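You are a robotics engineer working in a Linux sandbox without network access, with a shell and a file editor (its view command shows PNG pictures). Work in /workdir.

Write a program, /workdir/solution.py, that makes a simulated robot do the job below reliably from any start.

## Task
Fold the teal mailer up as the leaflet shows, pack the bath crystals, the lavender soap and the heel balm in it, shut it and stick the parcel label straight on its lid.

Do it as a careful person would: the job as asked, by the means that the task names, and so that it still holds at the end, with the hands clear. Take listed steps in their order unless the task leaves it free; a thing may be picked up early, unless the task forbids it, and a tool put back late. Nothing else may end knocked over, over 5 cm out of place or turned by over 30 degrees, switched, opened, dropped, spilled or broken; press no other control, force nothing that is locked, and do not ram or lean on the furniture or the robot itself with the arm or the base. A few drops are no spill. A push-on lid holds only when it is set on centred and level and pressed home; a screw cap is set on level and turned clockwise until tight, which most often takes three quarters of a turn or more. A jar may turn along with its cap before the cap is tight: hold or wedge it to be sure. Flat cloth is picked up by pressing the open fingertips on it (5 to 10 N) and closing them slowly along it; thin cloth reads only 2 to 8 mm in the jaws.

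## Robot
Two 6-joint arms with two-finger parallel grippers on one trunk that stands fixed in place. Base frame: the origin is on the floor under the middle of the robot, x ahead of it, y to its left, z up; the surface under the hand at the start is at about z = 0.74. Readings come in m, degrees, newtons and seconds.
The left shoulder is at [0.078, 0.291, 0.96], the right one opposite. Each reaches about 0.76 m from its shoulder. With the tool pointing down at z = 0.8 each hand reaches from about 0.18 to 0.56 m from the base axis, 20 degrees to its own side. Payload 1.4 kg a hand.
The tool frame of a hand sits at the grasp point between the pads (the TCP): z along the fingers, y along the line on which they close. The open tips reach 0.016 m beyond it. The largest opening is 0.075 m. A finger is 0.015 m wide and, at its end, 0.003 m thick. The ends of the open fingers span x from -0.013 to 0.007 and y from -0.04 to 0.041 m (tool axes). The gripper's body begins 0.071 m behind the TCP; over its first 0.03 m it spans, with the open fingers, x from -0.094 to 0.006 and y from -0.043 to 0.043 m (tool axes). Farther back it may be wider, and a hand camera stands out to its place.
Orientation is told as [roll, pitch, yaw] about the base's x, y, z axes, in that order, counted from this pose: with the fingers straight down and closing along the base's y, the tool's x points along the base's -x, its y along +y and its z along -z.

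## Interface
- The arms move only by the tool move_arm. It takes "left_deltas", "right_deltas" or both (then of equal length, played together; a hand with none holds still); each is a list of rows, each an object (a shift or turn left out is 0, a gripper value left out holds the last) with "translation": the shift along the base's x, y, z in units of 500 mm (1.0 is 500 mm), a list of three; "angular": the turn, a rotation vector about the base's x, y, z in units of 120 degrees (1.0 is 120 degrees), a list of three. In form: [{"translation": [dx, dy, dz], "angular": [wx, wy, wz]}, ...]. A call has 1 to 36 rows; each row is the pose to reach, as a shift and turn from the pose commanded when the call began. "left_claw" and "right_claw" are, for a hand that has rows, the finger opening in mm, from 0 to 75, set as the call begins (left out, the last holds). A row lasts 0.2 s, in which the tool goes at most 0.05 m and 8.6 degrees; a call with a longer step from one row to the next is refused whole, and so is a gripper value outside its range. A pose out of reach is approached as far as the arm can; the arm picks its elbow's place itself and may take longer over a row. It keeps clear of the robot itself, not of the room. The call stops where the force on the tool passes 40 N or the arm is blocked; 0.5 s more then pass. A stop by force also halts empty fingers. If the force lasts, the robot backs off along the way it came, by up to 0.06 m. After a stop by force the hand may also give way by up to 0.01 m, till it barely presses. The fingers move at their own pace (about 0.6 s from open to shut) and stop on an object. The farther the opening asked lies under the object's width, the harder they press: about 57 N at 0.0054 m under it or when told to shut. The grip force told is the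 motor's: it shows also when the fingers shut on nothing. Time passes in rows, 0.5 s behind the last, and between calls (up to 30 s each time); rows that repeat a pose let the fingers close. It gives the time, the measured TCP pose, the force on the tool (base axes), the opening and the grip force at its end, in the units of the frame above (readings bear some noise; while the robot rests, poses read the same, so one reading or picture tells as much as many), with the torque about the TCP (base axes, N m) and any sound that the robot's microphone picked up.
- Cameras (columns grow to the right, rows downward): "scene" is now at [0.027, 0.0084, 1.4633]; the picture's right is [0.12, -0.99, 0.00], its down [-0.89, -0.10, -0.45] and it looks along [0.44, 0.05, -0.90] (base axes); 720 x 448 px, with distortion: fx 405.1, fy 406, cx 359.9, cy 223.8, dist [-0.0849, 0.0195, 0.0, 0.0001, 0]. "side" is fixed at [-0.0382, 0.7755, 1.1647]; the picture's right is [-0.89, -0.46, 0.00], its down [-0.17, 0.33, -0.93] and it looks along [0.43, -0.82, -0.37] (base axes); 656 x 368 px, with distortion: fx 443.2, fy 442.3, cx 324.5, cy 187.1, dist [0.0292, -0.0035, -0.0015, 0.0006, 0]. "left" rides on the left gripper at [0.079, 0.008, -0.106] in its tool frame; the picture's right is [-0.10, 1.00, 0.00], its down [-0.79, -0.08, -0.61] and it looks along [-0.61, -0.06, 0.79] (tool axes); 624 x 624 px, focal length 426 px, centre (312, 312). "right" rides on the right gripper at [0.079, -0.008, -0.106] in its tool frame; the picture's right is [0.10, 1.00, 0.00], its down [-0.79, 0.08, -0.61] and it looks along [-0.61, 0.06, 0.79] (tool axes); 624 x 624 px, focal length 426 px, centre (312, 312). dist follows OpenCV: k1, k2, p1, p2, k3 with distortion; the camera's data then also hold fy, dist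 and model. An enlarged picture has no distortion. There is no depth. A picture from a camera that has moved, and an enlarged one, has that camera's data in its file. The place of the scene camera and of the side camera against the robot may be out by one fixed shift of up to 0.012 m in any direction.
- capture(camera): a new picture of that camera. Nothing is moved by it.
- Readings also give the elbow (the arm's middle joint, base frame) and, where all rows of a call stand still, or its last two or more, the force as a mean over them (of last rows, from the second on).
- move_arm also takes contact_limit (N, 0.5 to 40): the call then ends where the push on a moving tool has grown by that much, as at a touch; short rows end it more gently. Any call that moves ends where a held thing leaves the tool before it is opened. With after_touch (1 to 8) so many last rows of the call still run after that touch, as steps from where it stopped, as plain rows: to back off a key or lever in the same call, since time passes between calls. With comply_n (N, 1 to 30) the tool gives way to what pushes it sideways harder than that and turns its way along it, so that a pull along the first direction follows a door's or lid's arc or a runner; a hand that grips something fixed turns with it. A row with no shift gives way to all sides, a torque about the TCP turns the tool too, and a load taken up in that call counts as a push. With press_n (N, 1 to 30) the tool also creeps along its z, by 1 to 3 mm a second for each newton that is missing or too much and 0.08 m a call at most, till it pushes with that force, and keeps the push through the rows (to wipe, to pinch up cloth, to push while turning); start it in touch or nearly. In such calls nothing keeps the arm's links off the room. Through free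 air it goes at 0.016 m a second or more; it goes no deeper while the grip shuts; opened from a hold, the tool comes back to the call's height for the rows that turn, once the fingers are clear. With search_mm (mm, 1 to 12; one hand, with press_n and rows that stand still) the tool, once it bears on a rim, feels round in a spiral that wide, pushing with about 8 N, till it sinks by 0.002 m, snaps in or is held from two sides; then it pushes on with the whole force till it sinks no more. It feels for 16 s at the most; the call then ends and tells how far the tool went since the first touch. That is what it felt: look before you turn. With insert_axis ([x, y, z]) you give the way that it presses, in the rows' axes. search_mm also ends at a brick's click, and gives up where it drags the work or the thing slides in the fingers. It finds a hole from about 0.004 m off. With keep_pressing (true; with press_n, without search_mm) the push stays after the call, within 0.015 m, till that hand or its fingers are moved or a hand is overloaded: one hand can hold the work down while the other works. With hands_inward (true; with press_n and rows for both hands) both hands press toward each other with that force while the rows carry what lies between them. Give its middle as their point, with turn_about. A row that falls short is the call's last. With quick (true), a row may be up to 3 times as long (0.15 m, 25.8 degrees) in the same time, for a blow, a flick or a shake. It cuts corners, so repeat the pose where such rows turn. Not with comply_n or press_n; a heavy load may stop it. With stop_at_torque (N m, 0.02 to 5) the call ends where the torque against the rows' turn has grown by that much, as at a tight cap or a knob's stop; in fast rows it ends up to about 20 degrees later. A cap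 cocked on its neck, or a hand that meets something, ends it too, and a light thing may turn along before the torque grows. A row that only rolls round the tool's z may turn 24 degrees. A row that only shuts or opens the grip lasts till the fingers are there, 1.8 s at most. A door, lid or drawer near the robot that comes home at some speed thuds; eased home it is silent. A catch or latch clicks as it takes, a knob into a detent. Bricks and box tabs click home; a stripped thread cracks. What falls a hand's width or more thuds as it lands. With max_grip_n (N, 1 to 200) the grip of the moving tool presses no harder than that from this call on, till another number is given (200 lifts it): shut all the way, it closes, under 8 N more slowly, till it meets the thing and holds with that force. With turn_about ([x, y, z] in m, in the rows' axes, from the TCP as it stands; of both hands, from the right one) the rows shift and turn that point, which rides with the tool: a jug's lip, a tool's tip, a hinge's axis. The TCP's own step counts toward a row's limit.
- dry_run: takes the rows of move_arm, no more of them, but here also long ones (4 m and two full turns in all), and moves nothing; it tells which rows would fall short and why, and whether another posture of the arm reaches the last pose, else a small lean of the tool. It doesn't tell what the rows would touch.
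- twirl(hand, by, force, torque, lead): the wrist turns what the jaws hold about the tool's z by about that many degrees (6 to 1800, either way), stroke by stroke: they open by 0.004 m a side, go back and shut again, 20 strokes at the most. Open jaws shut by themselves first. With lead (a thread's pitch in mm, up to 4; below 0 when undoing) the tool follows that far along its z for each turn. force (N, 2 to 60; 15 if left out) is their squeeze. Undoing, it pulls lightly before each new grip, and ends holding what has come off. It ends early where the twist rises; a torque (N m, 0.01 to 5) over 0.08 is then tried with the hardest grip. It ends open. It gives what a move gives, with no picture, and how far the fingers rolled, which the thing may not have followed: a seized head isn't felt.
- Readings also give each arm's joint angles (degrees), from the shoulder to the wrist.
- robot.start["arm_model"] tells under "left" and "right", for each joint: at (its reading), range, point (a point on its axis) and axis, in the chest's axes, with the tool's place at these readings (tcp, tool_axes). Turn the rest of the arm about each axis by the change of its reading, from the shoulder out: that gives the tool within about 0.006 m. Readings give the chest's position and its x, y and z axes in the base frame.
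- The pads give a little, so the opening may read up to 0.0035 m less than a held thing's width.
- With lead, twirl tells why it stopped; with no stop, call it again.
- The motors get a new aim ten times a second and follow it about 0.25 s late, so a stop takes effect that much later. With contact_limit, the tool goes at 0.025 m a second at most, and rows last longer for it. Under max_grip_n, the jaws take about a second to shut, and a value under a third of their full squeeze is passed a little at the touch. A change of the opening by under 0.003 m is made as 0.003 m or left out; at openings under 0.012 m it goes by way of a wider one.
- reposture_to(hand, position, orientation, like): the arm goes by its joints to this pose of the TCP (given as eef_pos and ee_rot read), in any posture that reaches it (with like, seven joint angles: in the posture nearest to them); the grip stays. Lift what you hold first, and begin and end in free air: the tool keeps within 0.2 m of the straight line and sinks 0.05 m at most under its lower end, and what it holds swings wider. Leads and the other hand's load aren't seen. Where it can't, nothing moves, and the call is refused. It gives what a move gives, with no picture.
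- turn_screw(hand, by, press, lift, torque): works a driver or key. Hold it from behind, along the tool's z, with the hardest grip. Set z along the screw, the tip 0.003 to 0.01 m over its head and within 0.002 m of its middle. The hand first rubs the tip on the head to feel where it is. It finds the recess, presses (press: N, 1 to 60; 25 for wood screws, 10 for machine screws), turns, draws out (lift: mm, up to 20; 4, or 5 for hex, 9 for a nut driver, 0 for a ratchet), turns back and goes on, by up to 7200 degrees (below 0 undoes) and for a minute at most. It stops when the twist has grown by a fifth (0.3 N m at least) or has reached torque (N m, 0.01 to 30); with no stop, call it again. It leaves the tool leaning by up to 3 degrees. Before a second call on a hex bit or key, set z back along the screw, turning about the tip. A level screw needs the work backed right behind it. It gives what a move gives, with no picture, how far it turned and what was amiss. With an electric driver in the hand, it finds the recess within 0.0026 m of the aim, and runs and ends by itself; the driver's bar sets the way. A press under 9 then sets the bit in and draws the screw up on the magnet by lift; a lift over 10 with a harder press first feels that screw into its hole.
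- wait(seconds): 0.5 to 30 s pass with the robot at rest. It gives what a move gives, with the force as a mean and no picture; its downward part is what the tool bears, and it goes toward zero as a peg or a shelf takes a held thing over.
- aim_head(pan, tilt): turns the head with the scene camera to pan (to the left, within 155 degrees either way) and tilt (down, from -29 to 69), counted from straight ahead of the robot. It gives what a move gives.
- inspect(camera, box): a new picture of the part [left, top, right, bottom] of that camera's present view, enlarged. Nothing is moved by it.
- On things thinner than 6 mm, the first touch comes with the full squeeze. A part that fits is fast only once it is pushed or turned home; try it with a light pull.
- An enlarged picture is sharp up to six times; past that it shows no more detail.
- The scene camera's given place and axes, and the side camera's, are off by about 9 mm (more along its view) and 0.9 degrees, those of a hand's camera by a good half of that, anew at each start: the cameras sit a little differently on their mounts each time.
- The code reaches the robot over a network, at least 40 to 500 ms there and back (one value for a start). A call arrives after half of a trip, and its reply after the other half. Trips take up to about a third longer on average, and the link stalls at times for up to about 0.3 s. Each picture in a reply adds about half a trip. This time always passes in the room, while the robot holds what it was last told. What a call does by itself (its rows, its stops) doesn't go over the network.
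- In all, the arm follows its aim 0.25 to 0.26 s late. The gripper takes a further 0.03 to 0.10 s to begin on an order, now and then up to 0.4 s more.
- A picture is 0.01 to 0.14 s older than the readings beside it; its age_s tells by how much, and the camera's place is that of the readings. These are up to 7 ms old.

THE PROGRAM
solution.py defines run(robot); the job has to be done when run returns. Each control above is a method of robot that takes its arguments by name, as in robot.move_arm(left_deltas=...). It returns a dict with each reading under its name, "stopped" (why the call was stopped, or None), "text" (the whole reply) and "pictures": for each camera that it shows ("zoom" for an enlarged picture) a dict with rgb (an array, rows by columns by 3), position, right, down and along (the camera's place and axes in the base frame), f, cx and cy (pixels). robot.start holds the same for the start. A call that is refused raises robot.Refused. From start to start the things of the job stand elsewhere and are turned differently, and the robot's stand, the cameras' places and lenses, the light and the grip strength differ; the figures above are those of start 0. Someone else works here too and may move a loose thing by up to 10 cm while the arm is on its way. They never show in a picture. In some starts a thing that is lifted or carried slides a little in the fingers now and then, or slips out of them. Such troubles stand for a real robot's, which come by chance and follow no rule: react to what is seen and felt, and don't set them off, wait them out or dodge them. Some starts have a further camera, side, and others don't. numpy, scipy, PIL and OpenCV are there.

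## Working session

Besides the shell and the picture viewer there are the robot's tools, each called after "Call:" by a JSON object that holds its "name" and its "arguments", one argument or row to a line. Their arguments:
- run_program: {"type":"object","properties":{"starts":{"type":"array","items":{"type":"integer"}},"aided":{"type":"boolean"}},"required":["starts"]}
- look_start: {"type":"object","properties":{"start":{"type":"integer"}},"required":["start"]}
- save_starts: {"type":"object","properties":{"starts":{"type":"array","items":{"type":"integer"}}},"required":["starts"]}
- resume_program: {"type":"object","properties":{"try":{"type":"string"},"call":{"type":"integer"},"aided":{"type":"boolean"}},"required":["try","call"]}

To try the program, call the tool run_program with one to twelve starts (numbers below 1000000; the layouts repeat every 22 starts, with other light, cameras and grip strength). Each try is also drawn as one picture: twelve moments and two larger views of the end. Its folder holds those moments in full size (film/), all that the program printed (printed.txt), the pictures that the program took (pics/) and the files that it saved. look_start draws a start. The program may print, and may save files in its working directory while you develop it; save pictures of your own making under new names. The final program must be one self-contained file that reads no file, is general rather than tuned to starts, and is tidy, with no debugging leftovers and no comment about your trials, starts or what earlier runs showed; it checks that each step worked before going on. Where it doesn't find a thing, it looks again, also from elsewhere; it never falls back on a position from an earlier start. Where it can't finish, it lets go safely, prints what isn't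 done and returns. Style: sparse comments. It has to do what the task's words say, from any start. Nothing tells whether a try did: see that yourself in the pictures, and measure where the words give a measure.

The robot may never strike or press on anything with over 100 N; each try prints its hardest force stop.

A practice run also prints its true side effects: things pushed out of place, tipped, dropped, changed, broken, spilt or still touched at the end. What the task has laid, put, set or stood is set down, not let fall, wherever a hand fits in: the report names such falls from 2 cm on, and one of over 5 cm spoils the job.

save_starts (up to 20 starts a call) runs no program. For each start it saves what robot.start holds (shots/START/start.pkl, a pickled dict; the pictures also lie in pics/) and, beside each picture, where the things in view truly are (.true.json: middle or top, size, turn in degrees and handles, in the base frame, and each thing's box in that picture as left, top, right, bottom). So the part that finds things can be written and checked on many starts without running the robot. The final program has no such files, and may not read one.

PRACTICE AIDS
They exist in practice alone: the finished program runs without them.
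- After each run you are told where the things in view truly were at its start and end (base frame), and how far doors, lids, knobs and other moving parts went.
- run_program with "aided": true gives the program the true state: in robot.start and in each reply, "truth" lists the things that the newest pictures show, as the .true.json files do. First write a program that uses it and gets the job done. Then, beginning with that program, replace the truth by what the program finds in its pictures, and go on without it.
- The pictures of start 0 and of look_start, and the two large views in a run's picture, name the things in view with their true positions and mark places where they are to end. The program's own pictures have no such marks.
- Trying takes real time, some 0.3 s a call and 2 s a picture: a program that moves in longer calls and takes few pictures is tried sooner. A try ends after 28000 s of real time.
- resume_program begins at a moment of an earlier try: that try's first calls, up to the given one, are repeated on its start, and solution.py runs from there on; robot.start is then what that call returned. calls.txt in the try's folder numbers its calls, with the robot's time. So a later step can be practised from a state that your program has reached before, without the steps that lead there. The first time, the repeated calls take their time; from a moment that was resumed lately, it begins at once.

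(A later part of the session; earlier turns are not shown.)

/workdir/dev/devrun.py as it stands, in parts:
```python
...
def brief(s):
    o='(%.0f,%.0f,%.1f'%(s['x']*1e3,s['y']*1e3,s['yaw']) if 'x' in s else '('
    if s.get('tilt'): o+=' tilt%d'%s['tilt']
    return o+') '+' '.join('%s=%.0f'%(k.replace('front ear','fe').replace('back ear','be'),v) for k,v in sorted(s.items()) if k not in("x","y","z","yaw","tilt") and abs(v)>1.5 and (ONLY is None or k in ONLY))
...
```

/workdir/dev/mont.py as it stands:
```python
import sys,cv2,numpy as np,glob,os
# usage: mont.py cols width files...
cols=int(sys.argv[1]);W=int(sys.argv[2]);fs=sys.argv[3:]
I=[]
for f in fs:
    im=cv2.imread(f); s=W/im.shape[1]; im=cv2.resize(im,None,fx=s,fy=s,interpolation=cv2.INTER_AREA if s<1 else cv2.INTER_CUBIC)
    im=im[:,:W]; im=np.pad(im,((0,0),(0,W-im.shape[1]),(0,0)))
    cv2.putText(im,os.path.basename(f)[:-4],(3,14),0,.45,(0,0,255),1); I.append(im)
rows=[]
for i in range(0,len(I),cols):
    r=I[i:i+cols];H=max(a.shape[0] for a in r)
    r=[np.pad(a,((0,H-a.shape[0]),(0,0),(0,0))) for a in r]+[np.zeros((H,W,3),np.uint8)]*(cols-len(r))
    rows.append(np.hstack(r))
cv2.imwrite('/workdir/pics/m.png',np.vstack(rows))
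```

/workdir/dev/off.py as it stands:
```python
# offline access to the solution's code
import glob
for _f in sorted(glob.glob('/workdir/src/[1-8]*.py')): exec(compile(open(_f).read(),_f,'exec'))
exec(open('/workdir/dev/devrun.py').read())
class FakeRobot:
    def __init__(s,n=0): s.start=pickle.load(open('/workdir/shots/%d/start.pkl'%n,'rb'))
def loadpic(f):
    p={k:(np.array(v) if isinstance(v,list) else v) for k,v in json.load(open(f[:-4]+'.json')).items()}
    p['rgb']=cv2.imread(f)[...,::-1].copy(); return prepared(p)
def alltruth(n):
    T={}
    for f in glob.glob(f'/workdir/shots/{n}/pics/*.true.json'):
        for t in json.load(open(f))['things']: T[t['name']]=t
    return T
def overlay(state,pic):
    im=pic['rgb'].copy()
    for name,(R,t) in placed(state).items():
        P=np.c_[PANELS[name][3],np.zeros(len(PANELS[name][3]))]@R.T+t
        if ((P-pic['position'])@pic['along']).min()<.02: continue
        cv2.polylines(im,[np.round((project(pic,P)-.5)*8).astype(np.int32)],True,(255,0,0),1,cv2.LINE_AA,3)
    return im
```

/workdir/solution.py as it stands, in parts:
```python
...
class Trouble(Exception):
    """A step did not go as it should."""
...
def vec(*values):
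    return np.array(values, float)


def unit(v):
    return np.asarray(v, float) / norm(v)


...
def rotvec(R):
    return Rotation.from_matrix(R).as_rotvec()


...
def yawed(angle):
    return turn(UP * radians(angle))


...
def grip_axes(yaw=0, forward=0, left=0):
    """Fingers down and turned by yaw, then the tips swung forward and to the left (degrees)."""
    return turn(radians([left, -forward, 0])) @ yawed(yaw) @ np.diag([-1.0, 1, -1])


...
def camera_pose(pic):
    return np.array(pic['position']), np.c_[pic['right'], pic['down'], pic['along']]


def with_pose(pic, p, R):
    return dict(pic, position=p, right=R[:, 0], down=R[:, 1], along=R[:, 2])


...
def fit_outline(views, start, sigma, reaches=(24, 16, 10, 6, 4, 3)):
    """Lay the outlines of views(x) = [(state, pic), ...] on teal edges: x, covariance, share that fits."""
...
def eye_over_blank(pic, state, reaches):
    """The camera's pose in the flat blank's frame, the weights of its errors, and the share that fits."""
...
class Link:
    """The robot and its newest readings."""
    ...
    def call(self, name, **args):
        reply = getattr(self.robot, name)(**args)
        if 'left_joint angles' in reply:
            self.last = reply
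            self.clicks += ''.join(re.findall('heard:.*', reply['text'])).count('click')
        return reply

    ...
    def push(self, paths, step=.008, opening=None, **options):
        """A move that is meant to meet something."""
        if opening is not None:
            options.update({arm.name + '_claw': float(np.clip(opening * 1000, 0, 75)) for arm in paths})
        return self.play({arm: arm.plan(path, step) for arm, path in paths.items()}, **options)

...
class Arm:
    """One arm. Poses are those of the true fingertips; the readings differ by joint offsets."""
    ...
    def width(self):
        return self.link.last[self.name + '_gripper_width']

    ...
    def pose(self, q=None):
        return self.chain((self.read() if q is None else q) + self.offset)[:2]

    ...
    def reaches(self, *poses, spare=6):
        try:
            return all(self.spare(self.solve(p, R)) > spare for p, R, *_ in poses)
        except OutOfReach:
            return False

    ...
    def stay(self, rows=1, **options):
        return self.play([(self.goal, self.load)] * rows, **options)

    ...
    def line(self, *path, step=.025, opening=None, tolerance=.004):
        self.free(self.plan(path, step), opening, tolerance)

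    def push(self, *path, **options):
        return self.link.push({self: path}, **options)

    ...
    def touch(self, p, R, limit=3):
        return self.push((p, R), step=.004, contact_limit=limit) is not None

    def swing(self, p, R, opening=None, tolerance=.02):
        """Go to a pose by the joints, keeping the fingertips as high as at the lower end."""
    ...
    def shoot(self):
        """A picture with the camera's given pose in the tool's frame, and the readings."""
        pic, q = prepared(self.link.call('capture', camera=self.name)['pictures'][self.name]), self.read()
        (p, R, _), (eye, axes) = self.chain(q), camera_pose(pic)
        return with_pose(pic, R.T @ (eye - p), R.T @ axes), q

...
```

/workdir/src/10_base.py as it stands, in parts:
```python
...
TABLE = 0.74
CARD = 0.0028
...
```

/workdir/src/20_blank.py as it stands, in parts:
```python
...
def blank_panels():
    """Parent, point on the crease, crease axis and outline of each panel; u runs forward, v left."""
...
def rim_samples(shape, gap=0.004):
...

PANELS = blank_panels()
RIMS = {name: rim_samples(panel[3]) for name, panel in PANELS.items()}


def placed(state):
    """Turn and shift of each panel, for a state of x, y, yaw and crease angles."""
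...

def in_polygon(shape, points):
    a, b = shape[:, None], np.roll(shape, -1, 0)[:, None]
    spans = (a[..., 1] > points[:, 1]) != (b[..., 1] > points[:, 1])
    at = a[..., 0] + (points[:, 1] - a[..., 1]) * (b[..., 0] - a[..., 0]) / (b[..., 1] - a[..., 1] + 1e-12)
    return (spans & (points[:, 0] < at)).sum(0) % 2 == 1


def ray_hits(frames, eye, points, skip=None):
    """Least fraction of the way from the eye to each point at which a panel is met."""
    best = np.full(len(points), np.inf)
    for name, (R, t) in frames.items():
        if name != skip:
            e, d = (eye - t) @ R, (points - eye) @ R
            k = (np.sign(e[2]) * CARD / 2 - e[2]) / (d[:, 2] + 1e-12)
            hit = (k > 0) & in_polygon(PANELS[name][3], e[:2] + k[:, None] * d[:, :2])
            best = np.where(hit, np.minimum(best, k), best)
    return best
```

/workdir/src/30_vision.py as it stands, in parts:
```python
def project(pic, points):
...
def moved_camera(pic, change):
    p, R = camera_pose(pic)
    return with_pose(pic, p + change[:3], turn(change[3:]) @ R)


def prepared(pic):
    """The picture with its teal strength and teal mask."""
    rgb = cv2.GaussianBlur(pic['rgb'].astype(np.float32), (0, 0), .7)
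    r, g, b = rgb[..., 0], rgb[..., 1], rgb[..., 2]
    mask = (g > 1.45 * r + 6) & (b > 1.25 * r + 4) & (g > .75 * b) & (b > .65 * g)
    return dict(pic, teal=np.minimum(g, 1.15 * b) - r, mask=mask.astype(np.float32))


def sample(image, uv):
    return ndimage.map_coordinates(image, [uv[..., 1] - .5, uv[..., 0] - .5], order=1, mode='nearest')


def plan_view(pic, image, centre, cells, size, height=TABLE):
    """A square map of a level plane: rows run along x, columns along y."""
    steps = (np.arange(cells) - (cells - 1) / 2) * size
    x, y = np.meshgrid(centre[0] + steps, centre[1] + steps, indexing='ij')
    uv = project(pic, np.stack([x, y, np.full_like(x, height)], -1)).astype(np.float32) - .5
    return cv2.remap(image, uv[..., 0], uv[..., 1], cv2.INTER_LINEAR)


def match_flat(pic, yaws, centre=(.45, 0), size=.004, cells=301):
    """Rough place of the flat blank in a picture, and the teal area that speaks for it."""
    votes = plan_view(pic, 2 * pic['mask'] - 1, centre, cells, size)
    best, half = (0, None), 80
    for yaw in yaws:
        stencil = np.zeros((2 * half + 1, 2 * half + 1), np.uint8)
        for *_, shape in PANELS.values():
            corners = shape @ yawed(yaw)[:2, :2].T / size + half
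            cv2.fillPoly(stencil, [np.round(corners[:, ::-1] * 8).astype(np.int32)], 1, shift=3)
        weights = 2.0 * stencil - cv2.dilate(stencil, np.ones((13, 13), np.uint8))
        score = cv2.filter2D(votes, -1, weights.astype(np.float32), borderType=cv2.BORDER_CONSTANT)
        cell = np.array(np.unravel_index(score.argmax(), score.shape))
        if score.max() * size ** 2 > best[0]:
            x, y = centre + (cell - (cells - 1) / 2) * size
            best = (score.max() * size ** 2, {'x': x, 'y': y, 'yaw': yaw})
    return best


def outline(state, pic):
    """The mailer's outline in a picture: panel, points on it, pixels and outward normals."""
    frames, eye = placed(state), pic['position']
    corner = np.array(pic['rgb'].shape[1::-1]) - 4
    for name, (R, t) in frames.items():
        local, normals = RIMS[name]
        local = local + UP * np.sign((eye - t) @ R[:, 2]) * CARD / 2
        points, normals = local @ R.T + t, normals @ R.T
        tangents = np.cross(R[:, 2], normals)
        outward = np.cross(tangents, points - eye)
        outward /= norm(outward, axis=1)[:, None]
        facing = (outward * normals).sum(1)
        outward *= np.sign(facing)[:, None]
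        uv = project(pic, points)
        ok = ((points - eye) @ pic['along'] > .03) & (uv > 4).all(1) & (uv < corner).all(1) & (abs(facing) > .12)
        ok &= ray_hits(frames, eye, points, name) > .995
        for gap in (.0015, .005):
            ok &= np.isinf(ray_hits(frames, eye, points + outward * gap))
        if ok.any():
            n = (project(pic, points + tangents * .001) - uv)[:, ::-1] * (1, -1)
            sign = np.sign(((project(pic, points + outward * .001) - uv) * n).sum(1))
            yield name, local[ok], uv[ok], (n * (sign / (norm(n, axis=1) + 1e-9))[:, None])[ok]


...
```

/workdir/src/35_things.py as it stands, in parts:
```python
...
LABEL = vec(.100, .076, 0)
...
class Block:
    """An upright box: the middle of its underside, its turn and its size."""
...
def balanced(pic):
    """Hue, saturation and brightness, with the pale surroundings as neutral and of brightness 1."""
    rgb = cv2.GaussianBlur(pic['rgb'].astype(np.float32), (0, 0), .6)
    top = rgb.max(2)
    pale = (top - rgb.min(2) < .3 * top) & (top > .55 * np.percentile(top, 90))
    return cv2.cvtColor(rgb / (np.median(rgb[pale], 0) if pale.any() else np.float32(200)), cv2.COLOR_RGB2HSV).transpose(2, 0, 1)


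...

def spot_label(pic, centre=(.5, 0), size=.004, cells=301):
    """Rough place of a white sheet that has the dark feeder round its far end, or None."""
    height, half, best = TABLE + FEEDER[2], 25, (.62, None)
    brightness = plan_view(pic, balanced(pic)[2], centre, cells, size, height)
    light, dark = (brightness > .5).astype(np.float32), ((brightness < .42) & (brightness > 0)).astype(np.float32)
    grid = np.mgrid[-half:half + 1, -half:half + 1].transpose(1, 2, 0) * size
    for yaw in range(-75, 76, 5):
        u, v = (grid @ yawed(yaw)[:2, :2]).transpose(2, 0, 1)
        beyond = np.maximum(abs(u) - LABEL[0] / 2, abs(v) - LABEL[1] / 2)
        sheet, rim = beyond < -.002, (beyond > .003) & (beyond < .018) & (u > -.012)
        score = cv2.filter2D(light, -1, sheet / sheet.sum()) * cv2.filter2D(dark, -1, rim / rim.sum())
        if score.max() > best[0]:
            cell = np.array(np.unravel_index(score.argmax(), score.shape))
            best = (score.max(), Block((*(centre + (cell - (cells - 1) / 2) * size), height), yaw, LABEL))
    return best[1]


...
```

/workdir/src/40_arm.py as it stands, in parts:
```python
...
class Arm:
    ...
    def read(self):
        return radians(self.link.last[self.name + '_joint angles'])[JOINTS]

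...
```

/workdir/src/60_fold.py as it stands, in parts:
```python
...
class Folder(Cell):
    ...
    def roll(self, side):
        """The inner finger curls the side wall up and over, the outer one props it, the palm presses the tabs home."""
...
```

View /workdir/pics/m.png

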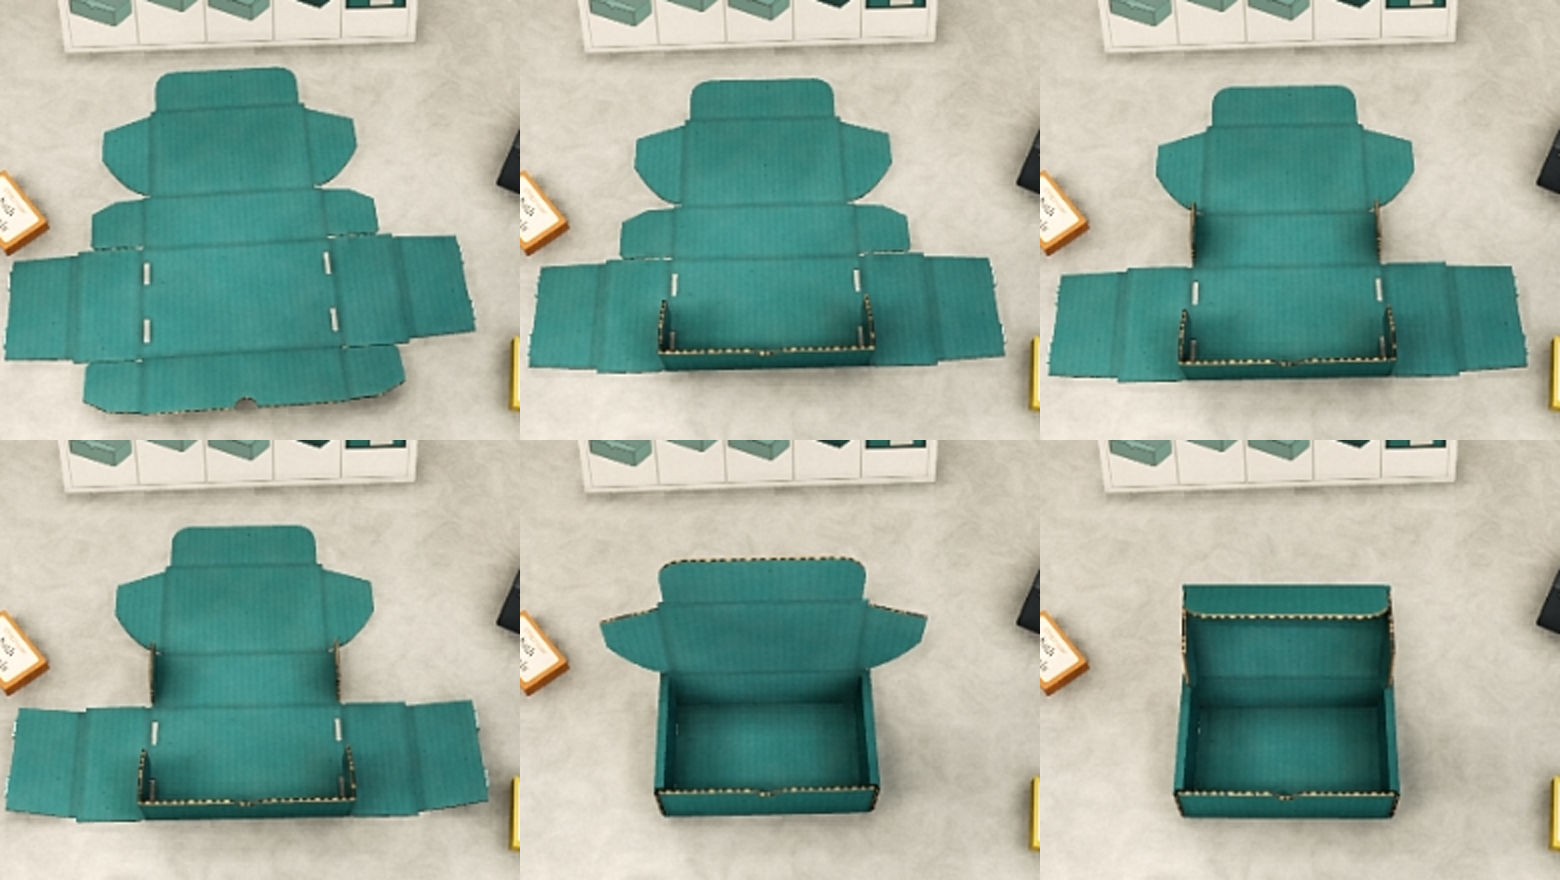

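```bash
cd /workdir && cat runs/067_start0/pics/570_zoom.json | head -c 600; python3 -c "
import cv2;print(cv2.imread('/workdir/runs/067_start0/pics/570_zoom.png').shape)"
python3 - <<'E'
import re
p='/workdir/src/30_vision.py'; s=open(p).read()
a=s.index('def match_flat'); b=s.index('def outline(')
s=s[:a]+'''def match_mailer(pic, state, yaws):
    """Rough place of the mailer in a picture, and the share of its outline's area that speaks for it."""
    votes, eye, half, best = plan_view(pic, 2 * pic['mask'] - 1), pic['position'], 90, (0, state)
    for yaw in yaws:
        stencil = np.zeros((2 * half + 1, 2 * half + 1), np.uint8)
        for name, (R, t) in placed({**state, 'yaw': yaw}).items():
            rays = PANELS[name][3] @ R[:, :2].T + t - eye
            corners = ((eye + rays * (TABLE - eye[2]) / rays[:, 2:])[:, :2] - (state['x'], state['y'])) / CELL + half
            cv2.fillPoly(stencil, [np.round(corners[:, ::-1] * 8).astype(np.int32)], 1, shift=3)
        weights = 2.0 * stencil - cv2.dilate(stencil, np.ones((13, 13), np.uint8))
        score = cv2.filter2D(votes, -1, weights.astype(np.float32), borderType=cv2.BORDER_CONSTANT) / abs(weights).sum()
        if score.max() > best[0]:
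            x, y = GRID.reshape(-1, 2)[score.argmax()]
            best = (score.max(), {**state, 'x': x, 'y': y, 'yaw': yaw})
    return best


def gauge(pic, state, name, angles):
    """The crease angle at which the panel's cut edges lie best on the brown lines of the picture."""
    scores, eye = [], pic['position']
    for angle in angles:
        frames = placed({**state, name: angle})
        R, t = frames[name]
        points, normals = CUTS[name][0] @ R.T + t, CUTS[name][1] @ R.T
        sight = (eye - points) / norm(eye - points, axis=1)[:, None]
        across = np.cross(np.cross(R[:, 2], normals), sight)
        across *= CARD * 1.3 / norm(across, axis=1)[:, None]
        mid, *beside = (sample(pic['teal'], project(pic, points + across * k)) for k in (0, -1, 1))
        ridge = np.clip((np.mean(beside, 0) - mid) / (np.max(beside, 0).clip(0) + 15), 0, 1)
        seen = ((normals * sight).sum(1) > .3) & (ray_hits(frames, eye, points, name) > .995)
        scores.append(ridge[seen].sum() / (seen.sum() + 5))
    scores = ndimage.gaussian_filter1d(scores, 1)
    return angles[scores.argmax()], scores.max()


'''+s[b:]
a=s.index('def plan_view'); b=s.index('def match_mailer')
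s=s[:a]+'''def plan_view(pic, image, height=TABLE):
    """A map of a level plane, on the cells of GRID."""
    uv = project(pic, np.dstack([GRID, np.full(GRID.shape[:2], height)])).astype(np.float32) - .5
    return cv2.remap(image, uv[..., 0], uv[..., 1], cv2.INTER_LINEAR)


'''+s[b:]
s='''

CELL = .004
GRID = np.mgrid[10:230, -165:166].transpose(1, 2, 0) * CELL
'''+s
open(p,'w').write(s)

p='/workdir/src/20_blank.py'; s=open(p).read()
s=s.replace('''PANELS = blank_panels()
RIMS = {name: rim_samples(panel[3]) for name, panel in PANELS.items()}


''','''def in_polygon(shape, points):
    a, b = shape[:, None], np.roll(shape, -1, 0)[:, None]
    spans = (a[..., 1] > points[:, 1]) != (b[..., 1] > points[:, 1])
    at = a[..., 0] + (points[:, 1] - a[..., 1]) * (b[..., 0] - a[..., 0]) / (b[..., 1] - a[..., 1] + 1e-12)
    return (spans & (points[:, 0] < at)).sum(0) % 2 == 1


def cut_samples(points, normals):
    cut = ~np.any([in_polygon(shape, points + normals * .0003) for *_, shape in PANELS.values()], 0)
    return points[cut], normals[cut]


PANELS = blank_panels()
RIMS = {name: rim_samples(panel[3]) for name, panel in PANELS.items()}
CUTS = {name: cut_samples(*rim) for name, rim in RIMS.items()}


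''')
a=s.rindex('def in_polygon'); b=s.index('def ray_hits')
s=s[:a]+s[b:]
open(p,'w').write(s)

p='/workdir/src/35_things.py'; s=open(p).read()
s=s.replace('def spot_label(pic, centre=(.5, 0), size=.004, cells=301):','def spot_label(pic):')
s=s.replace('plan_view(pic, balanced(pic)[2], centre, cells, size, height)','plan_view(pic, balanced(pic)[2], height)')
s=s.replace('.transpose(1, 2, 0) * size','.transpose(1, 2, 0) * CELL')
s=s.replace('''            cell = np.array(np.unravel_index(score.argmax(), score.shape))
            best = (score.max(), Block((*(centre + (cell - (cells - 1) / 2) * size), height), yaw, LABEL))''','''            best = (score.max(), Block((*GRID.reshape(-1, 2)[score.argmax()], height), yaw, LABEL))''')
s+='''

def table_top(pic):
    """A map of the table's top, with what lies on it, and the x of its near edge."""
    _, saturation, brightness = balanced(pic)
    pale = plan_view(pic, np.maximum(pic['mask'], (saturation < .2) & (brightness > .45))) > .5
    rows, middle = GRID[:, 0, 0], abs(GRID[0, :, 1]) < .35
    edge = rows[(pale[:, middle].mean(1) < .45) & (rows < .4)].max(initial=rows[0]) + CELL / 2
    return ndimage.binary_closing(pale, np.ones((45, 1))) & (GRID[..., 0] > edge), edge
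'''
open(p,'w').write(s)
E
cat > dev/t.py <<'E'
exec(open('/workdir/dev/off.py').read())
import time
def ck(f):
    d,arms,n,last=pickle.load(open('/workdir/runs/'+f,'rb')); return d
for c,f,names in (('044_start0/ck_ears.pkl','044_start0/pics/218_scene.png',['front','front earL','front earR']),
   ('045_start0/ck_br.pkl','045_start0/pics/304_scene.png',['front','front earL','front earR','back earL','back earR']),
   ('063_start0/ck_walls.pkl','063_start0/pics/436_scene.png',['front','wingL','wingR','tuck']),
   ('067_start0/ck_wings.pkl','067_start0/pics/504_scene.png',['wingL','wingR','tuck']),
   ('067_start0/ck_tuck.pkl','067_start0/pics/537_scene.png',['wingL','wingR','tuck'])):
    d=ck(c); pic=moved_camera(loadpic('/workdir/runs/'+f),d['head_error']); S=d['state']
    t=time.time(); sc,r=match_mailer(pic,{**S,'x':S['x']+.06,'y':S['y']-.05},range(-40,41,4)); t=time.time()-t
    print(brief(S),'| match %.2f'%sc,brief(r)[:16],'%.1fs'%t)
    for n in names:
        t=time.time(); print('   ',n,gauge(pic,S,n,np.arange(-10,125,2)),'%.2fs'%(time.time()-t))
for n in range(20):
    pic=prepared(FakeRobot(n).start['pictures']['scene']); top,e=table_top(pic)
    print(n,'%.3f'%e,end='; ')
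    cv2.imwrite('/tmp/tt%02d.png'%n,(top[::-1,::-1]*200).astype(np.uint8))
E
python3 dev/t.py && python3 dev/mont.py 5 280 /tmp/tt*.png
```

```text
{"position": [-0.0382, 0.7755, 1.1647], "right": [-0.8855, -0.4646, 0.0], "down": [-0.1708, 0.3255, -0.93], "along": [0.4321, -0.8235, -0.3676], "f": 1250.6, "cx": 290.2, "cy": 141.4, "age_s": 0.135}(373, 656, 3)
(369,23,1.8) front=91 feL=97 feR=97 | match 0.88 (368,24,0.0) fro 0.2s
    front (np.int64(84), np.float64(0.26774000057753183)) 0.12s
    front earL (np.int64(92), np.float64(0.21783225897239583)) 0.11s
    front earR (np.int64(92), np.float64(0.23461607656306344)) 0.11s
(359,21,1.6) beL=97 beR=98 front=84 feL=91 feR=91 | match 0.88 (360,24,0.0) beL 0.2s
    front (np.int64(84), np.float64(0.26084947594867497)) 0.13s
    front earL (np.int64(94), np.float64(0.1993914557702752)) 0.15s
    front earR (np.int64(92), np.float64(0.22685501855159756)) 0.12s
    back earL (np.int64(94), np.float64(0.26212400251380563)) 0.12s
    back earR (np.int64(94), np.float64(0.27123417946746214)) 0.12s
(364,22,1.6) back=90 beL=97 beR=98 front=90 feL=91 feR=91 innerL=90 innerR=90 outerL=90 outerR=90 topL=90 topR=90 | match 0.79 (352,28,4.0) bac 0.1s
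    front (np.int64(88), np.float64(0.2548221293390578)) 0.07s
    wingL (np.int64(-6), np.float64(0.18188596324904516)) 0.07s
    wingR (np.int64(-8), np.float64(0.1720463045064506)) 0.08s
    tuck (np.int64(-6), np.float64(0.3275033425676781)) 0.08s
(360,24,1.7) back=90 beL=90 beR=90 front=90 feL=90 feR=90 innerL=90 innerR=90 outerL=90 outerR=90 topL=90 topR=90 wingL=82 wingR=84 | match 0.77 (348,28,12.0) ba 0.1s
    wingL (np.int64(92), np.float64(0.29829578578108407)) 0.08s
    wingR (np.int64(96), np.float64(0.2591830833141297)) 0.07s
    tuck (np.int64(-4), np.float64(0.2989358542033467)) 0.07s
(360,21,0.2) back=90 beL=90 beR=90 front=90 feL=90 feR=90 innerL=90 innerR=90 lid=-11 outerL=90 outerR=90 topL=90 topR=90 tuck=71 wingL=94 wingR=89 | match 0.78 (352,28,4.0) bac 0.1s
    wingL (np.int64(92), np.float64(0.313027926160123)) 0.06s
    wingR (np.int64(88), np.float64(0.31155238460227336)) 0.09s
    tuck (np.int64(72), np.float64(0.31442663055874687)) 0.13s
0 0.214; 1 0.290; 2 0.258; 3 0.278; 4 0.334; 5 0.242; 6 0.266; 7 0.270; 8 0.222; 9 0.258; 10 0.254; 11 0.254; 12 0.246; 13 0.218; 14 0.218; 15 0.266; 16 0.298; 17 0.218; 18 0.254; 19 0.274; 
```

View /workdir/pics/m.png

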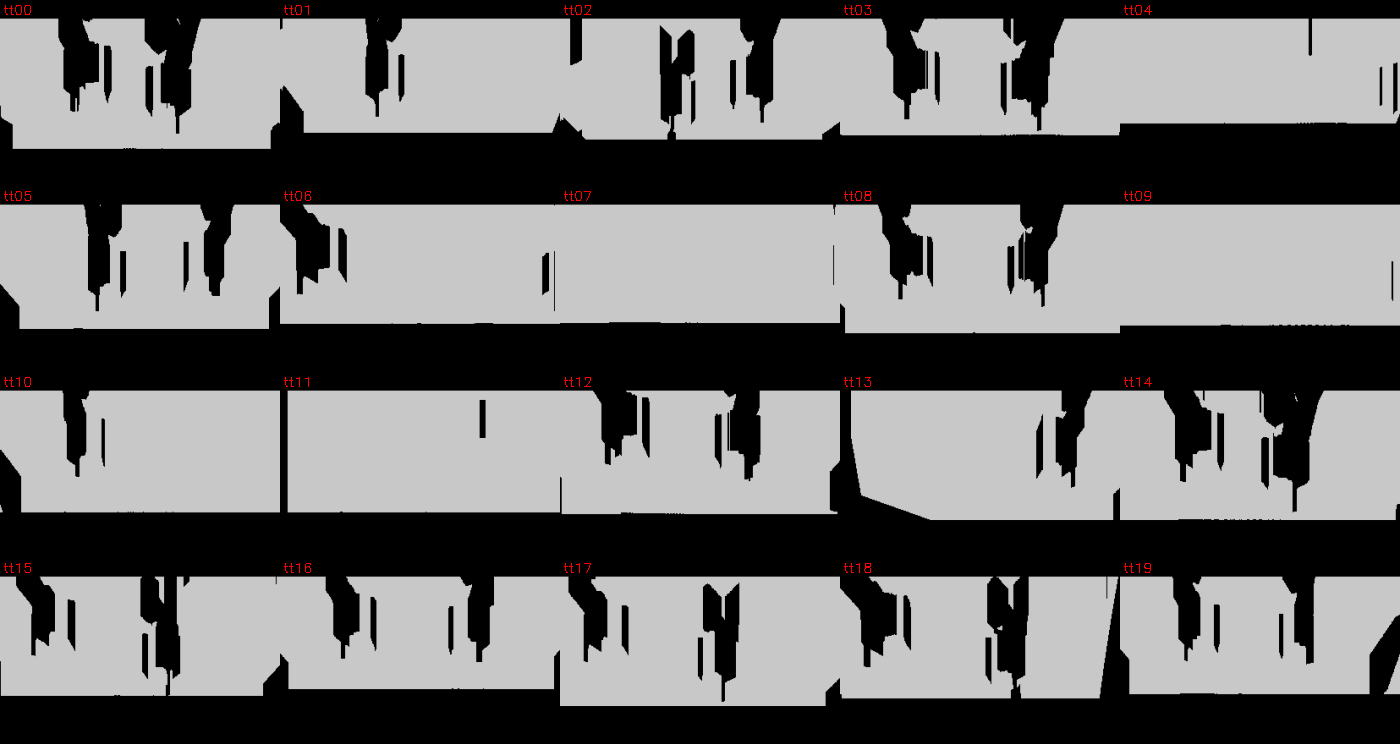

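```bash
cd /workdir && cp -r src /tmp/src_bak1 && python3 - <<'E'
p='/workdir/src/35_things.py'; s=open(p).read()
a=s.index('def table_top')
s=s[:a]+'''def bare_table(pic):
    """How far each cell of GRID is from anything but the bare table, and the x of the table's near edge."""
    _, saturation, brightness = balanced(pic)
    bare = plan_view(pic, ((saturation < .2) & (brightness > .45)).astype(np.float32)) > .5
    rows, covered = GRID[:, 0, 0], bare | (plan_view(pic, pic['mask']) > .5)
    edge = rows[(covered[:, abs(GRID[0, :, 1]) < .35].mean(1) < .45) & (rows < .4)].max(initial=rows[0]) + CELL / 2
    return ndimage.distance_transform_edt(ndimage.median_filter(bare, 5) & (GRID[..., 0] > edge)) * CELL, edge
'''
open(p,'w').write(s)
E
cat > src/50_cell.py <<'E'


SURVEY = [(-.07, .06, .18, 0, 0, 0), (-.03, .10, .12, -70, 0, 0), (-.07, .02, .12, 45, 0, 0), (-.06, .06, .11, 0, 25, 0),
          (.0, .08, .11, 0, -15, 0), (-.04, .0, .11, -20, 0, -35), (.06, .12, .11, -120, 0, 0), (-.02, .12, .11, -70, 30, 0)]
HEAD_POSES = [(0, 60), (25, 55), (-25, 55), (0, 45)]


class Cell:
    """Both arms, the head camera and what is known of the mailer."""

    def __init__(self, robot):
        self.link = Link(robot)
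        self.arms = {1: Arm(self.link, 'left'), -1: Arm(self.link, 'right')}
        self.head, self.head_error, self.view = None, np.zeros(6), None
        self.state = {'x': .42, 'y': 0, 'yaw': 0}

    def way(self, u, v, z=0):
        return yawed(self.state['yaw']) @ vec(u, v, z)

    def at(self, u, v, z=0):
        """A point of the mailer's frame; z counts from the table."""
        return vec(self.state['x'], self.state['y'], TABLE) + self.way(u, v, z)

    def axes(self, yaw=0, forward=0, left=0):
        return yawed(self.state['yaw']) @ grip_axes(yaw, forward, left)

    def spot(self, name, u, v, z=0, **angles):
        """Where a point of the flat blank lies now."""
        R, t = placed({**self.state, **angles})[name]
        return R @ vec(u, v, z) + t

    def above(self, arm, p, R, height):
        top, inward = vec(p[0], p[1], max(p[2], TABLE + height)), unit((arm.points[0] - p) * (1, 1, 0))
        return next((top + inward * k for k in (0, .015, .03, .05, .07) if arm.reaches((top + inward * k, R))), top)

    def rise(self, arm, height=.13, opening=None):
        p, R = arm.pose(arm.goal)
        if arm.load.any():
            arm.push((p, R))
        if p[2] < TABLE + height:
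            arm.line((self.above(arm, p, R, height), R), opening=opening, tolerance=.02)

    def hover(self, arm, p, R, opening=None, height=.13):
        """Come down on a pose from above, or as steeply as the arm's reach allows."""
        self.rise(arm, height)
        arm.swing(self.above(arm, p, R, height), R, opening)
        arm.line((p, R))

    def let_go(self, arm, opening, away):
        p, R = arm.pose(arm.goal)
        arm.push((p, R))
        arm.stay(2, opening=opening)
        arm.line((p + away, R), tolerance=.02)

    def park(self, arm):
        if norm(arm.pose(arm.goal)[0] - PARKING * (1, arm.side, 1)) > .03:
            arm.swing(PARKING * (1, arm.side, 1), grip_axes(), opening=.075, tolerance=.05)

    def clear(self, *arms):
        """Take hands out of the way, round the front of an upright lid."""
        for arm in arms or self.arms.values():
            self.rise(arm)
            p, R = arm.pose(arm.goal)
            u, v, z = (p - self.at(0, 0)) @ yawed(self.state['yaw'])
            if self.state.get('back', 0) > 30 and v * arm.side < .19:
                arm.line((self.above(arm, self.at(min(u, -.02), .2 * arm.side, z), R, 0), R), tolerance=.03)
            self.park(arm)

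    def withdraw(self):
        """Loosen both grips and lift the hands off whatever they touch."""
        for arm in self.arms.values():
            for lift in (.01, .03):
                p, R = arm.pose(arm.goal)
                if p[2] < TABLE + .2 and arm.reaches((p - R[:, 2] * lift, R)):
                    arm.push((p - R[:, 2] * lift, R), opening=max(arm.width(), .012) + .006, max_grip_n=60)
        self.clear()

    def overview(self, head=HEAD_POSES[0]):
        if head != self.head:
            self.head = head
            self.link.call('aim_head', pan=head[0], tilt=head[1])
            self.link.call('wait', seconds=.5)
        self.view = moved_camera(prepared(self.link.call('capture', camera='scene')['pictures']['scene']), self.head_error)
        return self.view

    def closer(self, centre, width):
        """An enlarged head picture of the surroundings of a point."""
        uv = project(self.view, Block(centre, 0, vec(width, width, .02)).corners())
        box = np.r_[uv.min(0).clip(0), np.minimum(uv.max(0), self.view['rgb'].shape[1::-1])]
        reply = self.link.call('inspect', camera='scene', box=[int(edge) for edge in box])
        return moved_camera(prepared(reply['pictures']['zoom']), self.head_error)

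    def fitted(self, state, pic, loose=()):
        """The share of the outline that fits, and the state with place and loose creases laid on the picture."""
        keys = ['x', 'y', 'yaw', *loose]
        x, _, share = fit_outline(lambda x: [({**state, **dict(zip(keys, x))}, pic)], [state.get(key, 0) for key in keys],
                                  [.01, .01, 3] + [15] * len(loose), (16, 10, 6, 4, 3))
        return share, {**state, **dict(zip(keys, x))}

    def track(self, *loose):
        share, self.state = self.fitted(self.state, self.overview(), loose)
        self.note('track', self.state, share)
        return share

    def observe(self, *loose):
        """With the hands away: follow the mailer, and seek it anew if it is not where it was."""
        self.clear()
        best = self.fitted(self.state, self.overview(), loose)
        rough = self.state
        for _ in range(2):
            if best[0] < .7:
                rough = match_mailer(self.view, rough, self.state['yaw'] + np.arange(-48, 49, 4))[1]
                best = max(best, self.fitted(rough, self.view, loose), key=lambda fit: fit[0])
        share, self.state = best
        self.note('observe', self.state, share)
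        return share

    def find_blank(self):
        self.clear()
        for head in HEAD_POSES:
            score, self.state = match_mailer(self.overview(head), self.state, range(-180, 180, 4))
            if score > .55:
                return
        raise Trouble('the flat mailer was not found')

    def survey(self, arm, shots):
        count = 0
        for x, y, z, yaw, forward, left in SURVEY:
            try:
                arm.swing(vec(min(self.state['x'], .42) + x, self.state['y'] + y * arm.side, TABLE + z),
                          grip_axes(yaw * arm.side, forward, left * arm.side))
            except OutOfReach:
                continue
            self.link.call('wait', seconds=.5)
            raw, q = arm.shoot()
            pic, guess = with_pose(raw, *arm.eye(raw, q, arm.offset, arm.mount)), self.state
            if count == 0:
                guess = match_mailer(pic, guess, guess['yaw'] + np.arange(-16, 17, 2))[1]
            found = eye_over_blank(pic, guess, (40, 28, 20, 14, 10, 6, 4, 3))
            self.note('survey', arm.name, found[3])
            if found[3] > .35:
                shots.append((arm, raw, q, found))
                count += 1
                self.adjust(shots, 2)
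        self.park(arm)
        return count

    def calibrate(self):
        """The flat blank is the target that shows the arms' joint offsets and the cameras' errors."""
        for _ in range(3):
            self.head_error = np.zeros(6)
            for arm in self.arms.values():
                arm.offset, arm.mount = np.zeros((2, 6))
            self.find_blank()
            shots = [(None, self.view, None, eye_over_blank(self.view, self.state, (10, 6, 4, 3, 3)))]
            if all(self.survey(arm, shots) >= 4 for arm in self.arms.values()):
                misfit, before = self.adjust(shots, 8), self.at(.1, 0)
                if self.observe() > .7 and norm(self.at(.1, 0) - before) < .008 and misfit < 2:
                    return
        raise Trouble('the cameras did not agree on the place of the mailer')

    def adjust(self, shots, rounds):
        sigma = np.r_[1, 1, 60, ([.04] * 6 + [.004] * 3 + [.008] * 3) * 2, [.012] * 3 + [.015] * 3]
        slots = {self.arms[1]: 3, self.arms[-1]: 15}

        def misses(z):
            x = z * sigma
            origin, frame, parts = vec(x[0], x[1], TABLE), yawed(x[2]), [z[3:]]
            for arm, pic, q, (p, R, weight, _) in shots:
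                if arm:
                    eye, axes = arm.eye(pic, q, *x[slots[arm]:slots[arm] + 12].reshape(2, 6))
                else:
                    eye, axes = camera_pose(moved_camera(pic, x[27:]))
                parts.append(weight @ np.r_[frame.T @ (eye - origin) - p, rotvec(frame.T @ axes @ R.T)])
            return np.concatenate(parts)

        start = [self.state[key] for key in ('x', 'y', 'yaw')] + [v for arm in slots for v in (*arm.offset, *arm.mount)]
        fit = optimize.least_squares(misses, np.r_[start, self.head_error] / sigma, max_nfev=rounds + 1)
        x = fit.x * sigma
        self.state, self.head_error = dict(zip(('x', 'y', 'yaw'), x)), x[27:]
        for arm, k in slots.items():
            arm.offset, arm.mount = x[k:k + 12].reshape(2, 6)
        self.note('adjust', np.sqrt(np.mean(fit.fun ** 2)))
        return np.sqrt(np.mean(fit.fun ** 2))

    def note(self, *words):
        pass
E
sed -i 's/^HEAD_POSES = .*/&\nPARKING = vec(.27, .42, .95)/' src/50_cell.py; cat runs/018_start0/printed.txt | head -50 | cut -c1-150; grep -n "roll\|clamp\|let_go\|clear" runs/063_start0/solution.py runs/061_start0/solution.py 2>/dev/null | tail -12; ls runs/063_start0
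```

```text
survey left 0.814
adjust 0.174
survey left 0.666
adjust 0.317
survey left 0.633
adjust 0.327
survey left 0.854
adjust 0.378
survey left 0.349
survey left 0.756
adjust 0.426
survey left 0.590
adjust 0.477
survey left 0.740
adjust 0.513
survey right 0.821
adjust 0.527
survey right 0.687
adjust 0.527
survey right 0.684
adjust 0.537
survey right 0.849
adjust 0.547
survey right 0.573
adjust 0.559
survey right 0.697
adjust 0.572
survey right 0.664
adjust 0.580
survey right 0.723
adjust 0.627
adjust 0.627
CK cal 56 | est (344,35,-3.0)  | true (345,34,-4.0) 
57 r 35,-122,130 at 34,-122,131 F-3,-1,-1 w75.0  (345,34,-4.0) 
58 r 35,-122,18 at 33,-120,18 F1,0,1 w75.0  (345,34,-4.0) 
59 r 35,-122,-9 at 34,-121,2 F-1,-0,1 w75.0 stopped in row 6 (right hand): (345,34,-4.0) 
60 r 34,-121,2 at 34,-120,1 F-1,-1,10 w75.0  (345,34,-4.0) 
CK hold 61 | est (344,35,-3.0)  | true (345,34,-4.0) 
62 l -102,55,130 at -104,55,133 F-1,-0,1 w60.1  (345,34,-4.0) 
63 l -102,55,18 at -104,56,18 F-1,-0,1 w60.1  (345,34,-4.0) 
64 l -102,55,-7 at -103,55,-0 F-1,0,1 w59.8 stopped in row 7 (left hand):  (345,34,-4.0) 
table at -3.381
65 l -80,55,2 at -91,58,4 F-3,2,4 w60.1  (347,34,-4.0) 
66 l -73,55,27 at -76,54,26 F-1,-1,-2 w60.1  (348,35,-4.0) 
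67 l -61,55,48 at -63,53,47 F-0,0,-1 w60.1  (348,35,-4.0) 
68 l -33,55,47 at -35,54,45 F-1,1,0 w60.1  (348,35,-4.0) 
69 l 13,55,14 at 12,55,13 F-2,1,0 w60.1  (348,35,-4.0) 
70 l 15,55,2 at 16,52,8 F-1,-1,5 w60.1  (348,35,-4.0) 
71 l -88,55,62 at -87,56,60 F1,-1,-0 w60.1  (348,35,-4.0) 
CK front 72 | est (344,35,-3.0)  | true (348,35,-4.0) 
runs/061_start0/solution.py:824:        self.let_go(arm, .03, UP * .07)
runs/061_start0/solution.py:826:    def clamp(self, side, u=-.005, force=10):
runs/061_start0/solution.py:834:    def let_go(self, arm, opening, away):
runs/061_start0/solution.py:902:    job.roll(1); print("holder",R.force())
runs/061_start0/solution.py:906:    job.clear(L)
runs/061_start0/solution.py:907:    job.let_go(R,.02,UP*.05)
runs/061_start0/solution.py:908:    job.clear(R)
runs/061_start0/solution.py:913:    job.clamp(1)
runs/061_start0/solution.py:914:    job.roll(-1)
runs/061_start0/solution.py:916:    job.clear(R)
runs/061_start0/solution.py:917:    job.let_go(L,.035,UP*.05)
runs/061_start0/solution.py:918:    job.clear()
calls.txt
ck_walls.pkl
film
film.png
pics
printed.txt
solution.py
```

```bash
cd /workdir && sed -n '/^RESUME/,$p' runs/063_start0/solution.py; cut -c1-200 runs/063_start0/printed.txt | head -70; sed -n '/^RESUME/,$p' runs/061_start0/solution.py;  cut -c1-200 runs/061_start0/printed.txt | sed -n 14,34p; sed -n '/^RESUME/,$p' runs/056_start0/solution.py
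```

```text
RESUME='061_start0/ck_left.pkl'
ONLY=['topR','outerR','innerR']
def run(robot):
    job=begin(robot,Folder); L,R=job.arms[1],job.arms[-1]
    job.clamp(1,.005)
    job.verbose=True
    job.roll(-1)
    job.verbose=False
    job.clear(R)
    job.let_go(L,.035,UP*.05)
    job.clear()
    job.state.update({'outerR':90,'topR':90,'innerR':90})
    job.track([job.overview()])
    ONLY[:]=['topR','outerR','innerR','topL','innerL','front','back','lid']
    save(job,'walls')
332 r 12,-243,130 at 12,-245,131 F-0,-1,0 w0.0  (363,19,1.0) innerR=14
333 r 12,-243,8 at 12,-243,8 F-1,0,2 w0.0  (363,19,1.0) innerR=14
334 r 12,-220,7 at 12,-221,7 F1,-1,1 w0.0  (363,19,1.0) innerR=14
335 r 12,-214,22 at 14,-216,24 F-1,-3,-2 w0.0  (363,19,1.0) innerR=21 outerR=3 topR=4
336 r 12,-207,44 at 15,-206,49 F1,-0,-2 w0.0  (363,19,1.0) innerR=25 outerR=11 topR=7
337 r 12,-200,62 at 15,-201,64 F0,-1,-2 w19.8  (363,19,1.0) innerR=29 outerR=19 topR=9
338 r 12,-188,74 at 14,-188,75 F0,-0,-2 w39.8  (363,19,1.0) innerR=30 outerR=32 topR=10
339 r 12,-174,79 at 12,-173,80 F-0,-2,0 w57.9  (363,19,1.0) innerR=32 outerR=44 topR=11
340 r 12,-155,79 at 9,-155,75 F-0,-1,2 w71.7  (363,19,1.0) innerR=29 outerR=60 topR=9
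341 r 12,-133,76 at 8,-131,73 F-1,-3,1 w71.7  (363,19,1.0) innerR=24 outerR=78 topR=7
342 r 12,-113,68 at 10,-112,67 F-1,-3,1 w71.7  (363,19,1.0) innerR=25 outerR=90 topR=8
343 r 12,-93,62 at 11,-97,59 F-1,-5,4 w65.8  (363,19,1.0) innerR=34 outerR=90 topR=35
344 r 12,-77,62 at 16,-75,66 F-1,-3,0 w56.8  (363,19,1.0) innerR=36 outerR=90 topR=43
345 r 12,-72,55 at 15,-70,58 F-0,-2,2 w59.8  (363,19,1.0) innerR=36 outerR=90 topR=58
346 r 12,-74,44 at 13,-72,45 F-1,-2,3 w53.9  (363,20,1.0) innerR=37 outerR=90 topR=77
347 r 12,-78,33 at 10,-76,31 F-1,-2,2 w44.0  (363,20,1.0) innerR=36 outerR=90 topR=98
348 r 12,-83,26 at 11,-80,27 F0,-1,4 w32.6  (363,20,1.0) innerR=51 outerR=90 topR=99
349 r 12,-89,23 at 11,-85,26 F-2,-3,6 w23.5  (363,21,1.0) innerR=62 outerR=90 topR=98
350 r 12,-95,18 at 15,-87,26 F-6,-3,9 w21.6  (364,21,1.0) innerR=71 outerR=90 topR=92
351 r 12,-95,14 at 13,-88,25 F-7,-3,20 w20.7  (364,21,1.0) innerR=75 outerR=90 topR=89
352 r 12,-95,12 at 14,-88,22 F-6,-0,18 w22.0  (364,21,1.0) innerR=75 outerR=90 topR=89
353 r 12,-95,12 at 15,-88,21 F-7,-1,19 w22.0  (364,21,1.0) innerR=75 outerR=89 topR=89
354 r 12,-95,18 at 17,-93,23 F-1,1,-2 w8.8  (364,21,1.0) innerR=109 outerR=90 topR=71
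355 r 12,-95,14 at 16,-93,21 F-5,-1,16 w8.8  (364,21,1.0) innerR=109 outerR=90 topR=71
356 r 12,-95,12 at 15,-93,15 F-2,1,15 w9.5  (364,21,1.0) innerR=98 outerR=90 topR=83 heard: click, click
357 r 12,-95,12 at 15,-93,15 F-1,-0,15 w9.5  (364,21,1.0) innerR=97 outerR=90 topR=83
358 r 12,-94,7 at 14,-90,13 F-4,-2,22 w16.5  (364,21,1.0) innerR=90 outerR=90 topR=89
359 r 12,-94,7 at 14,-90,13 F-4,-1,21 w16.5  (364,21,1.0) innerR=90 outerR=90 topR=89
360 r 12,-94,7 at 17,-89,16 F-4,-1,8 w16.5  (364,21,1.0) innerR=90 outerR=90 topR=89
361 r 12,-94,7 at 17,-88,15 F-4,-0,7 w30.4  (364,21,1.0) innerR=90 outerR=90 topR=90
362 r 12,-94,77 at 15,-93,78 F-0,-0,-2 w30.4  (364,21,1.0) innerR=90 outerR=90 topR=90
track (364,22,1.6) innerR=90 outerR=90 topR=90 0.913
CK walls 373 | est (364,22,1.6) back=90 front=90 innerL=90 innerR=90 outerR=90 topL=90 topR=90 | true (364,21,1.0) innerL=100 topL=79 topR=90
RESUME='056_start0/ck_up.pkl'
ONLY=["topL","outerL","innerL"]
def run(robot):
    job=begin(robot,Folder); L,R=job.arms[1],job.arms[-1]
    job.verbose=True
    job.roll(1); print("holder",R.force())
    job.verbose=False
    if not job.link.clicks: return
    job.state.update({'outerL':90,'topL':90,'innerL':90,'back':90,'front':90})
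    job.clear(L)
    job.let_go(R,.02,UP*.05)
    job.clear(R)
    job.track([job.overview()])
    save(job,'left')
    ONLY[:]=['topR','outerR','innerR']
    job.verbose=True
    job.clamp(1)
    job.roll(-1)
    job.verbose=False
    job.clear(R)
    job.let_go(L,.035,UP*.05)
    job.clear()
    job.state.update({'outerR':90,'topR':90,'innerR':90})
    job.track([job.overview()])
    save(job,'walls')
305 l 5,72,55 at 8,70,56 F-1,2,1 w59.6  (358,19,2.0) innerL=38 outerL=91 topL=56
306 l 5,74,44 at 5,71,42 F-0,1,3 w53.9  (357,18,3.0) innerL=39 outerL=90 topL=76
307 l 9,78,33 at 5,74,31 F0,-1,3 w44.0  (357,17,3.0) innerL=45 outerL=90 topL=89
308 l 12,83,26 at 8,81,24 F-2,1,3 w31.2  (357,16,3.0) innerL=62 outerL=89 topL=92
309 l 16,89,23 at 14,84,23 F-2,1,3 w22.0  (360,17,1.0) innerL=78 outerL=90 topL=86
310 l 16,95,18 at 19,92,22 F-3,-0,6 w8.8  (362,17,0.0) innerL=110 outerL=90 topL=70
311 l 16,95,14 at 18,91,21 F-5,1,19 w8.8  (362,17,0.0) innerL=110 outerL=90 topL=70
312 l 16,95,12 at 18,92,15 F-3,-0,16 w9.5  (362,17,0.0) innerL=100 outerL=90 topL=80 heard: click, click
313 l 16,95,12 at 18,92,15 F-4,0,15 w9.2  (362,17,0.0) innerL=100 outerL=90 topL=80
314 l 16,95,12 at 21,92,17 F-4,2,6 w9.2  (362,17,0.0) innerL=100 outerL=90 topL=80
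315 l 16,95,12 at 21,91,18 F0,-1,-0 w30.1  (362,17,0.0) innerL=100 outerL=90 topL=80
316 l 16,95,82 at 19,96,82 F-0,-0,-1 w30.1  (362,17,0.0) innerL=100 outerL=90 topL=80
holder [-1.7 -0.9 11.3]
track (362,19,0.8) innerL=90 outerL=90 topL=90 0.652
CK left 326 | est (362,19,0.8) innerL=90 outerL=90 topL=90 | true (363,18,1.0) innerL=100 outerL=90 topL=80
327 l -5,95,130 at -5,97,128 F1,-1,0 w35.0  (363,18,1.0) 
328 l -5,95,80 at -6,94,79 F-1,-0,1 w35.0  (363,18,1.0) 
329 l -5,95,40 at -6,96,39 F-0,-0,1 w35.0  (363,18,1.0) 
330 l -5,95,40 at -6,96,38 F-0,1,1 w13.9  (363,18,1.0) 
331 l -5,95,40 at -8,96,37 F1,-0,11 w8.8  (363,18,1.0) 
332 r 5,-243,130 at 5,-244,129 F0,-1,0 w0.0  (362,18,1.0) innerR=14
RESUME='055_start0/ck_pried.pkl'
ONLY=['topL','outerL','innerL','front']
def run(robot):
    job=begin(robot,Folder); L,R=job.arms[1],job.arms[-1]
    job.raise_back(-1)
    save(job,'up')
    job.roll(1)
    save(job,'straddle')
    job.verbose=True
    A=job.axes(0,45)
    P=lambda z,v=.092:job.at(.018,v,z)
    L.push((P(.022),A,job.way(0,-2,-1.5)),opening=.018)
    L.push((P(.016),A,job.way(0,-2,-3)))
    L.push((P(.012),A,job.way(0,-2,-5)))
    L.push((P(.008),A,job.way(0,-2,-8)))
    L.push((P(.008),A,job.way(0,-2,-11)))
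    zoom(job,'side',(0,.09,.05),70)
    L.push((P(.008,.0947),A,job.way(0,-2,-11)),opening=0,max_grip_n=200)
    L.stay(3)
    job.let_go(L,.03)
```

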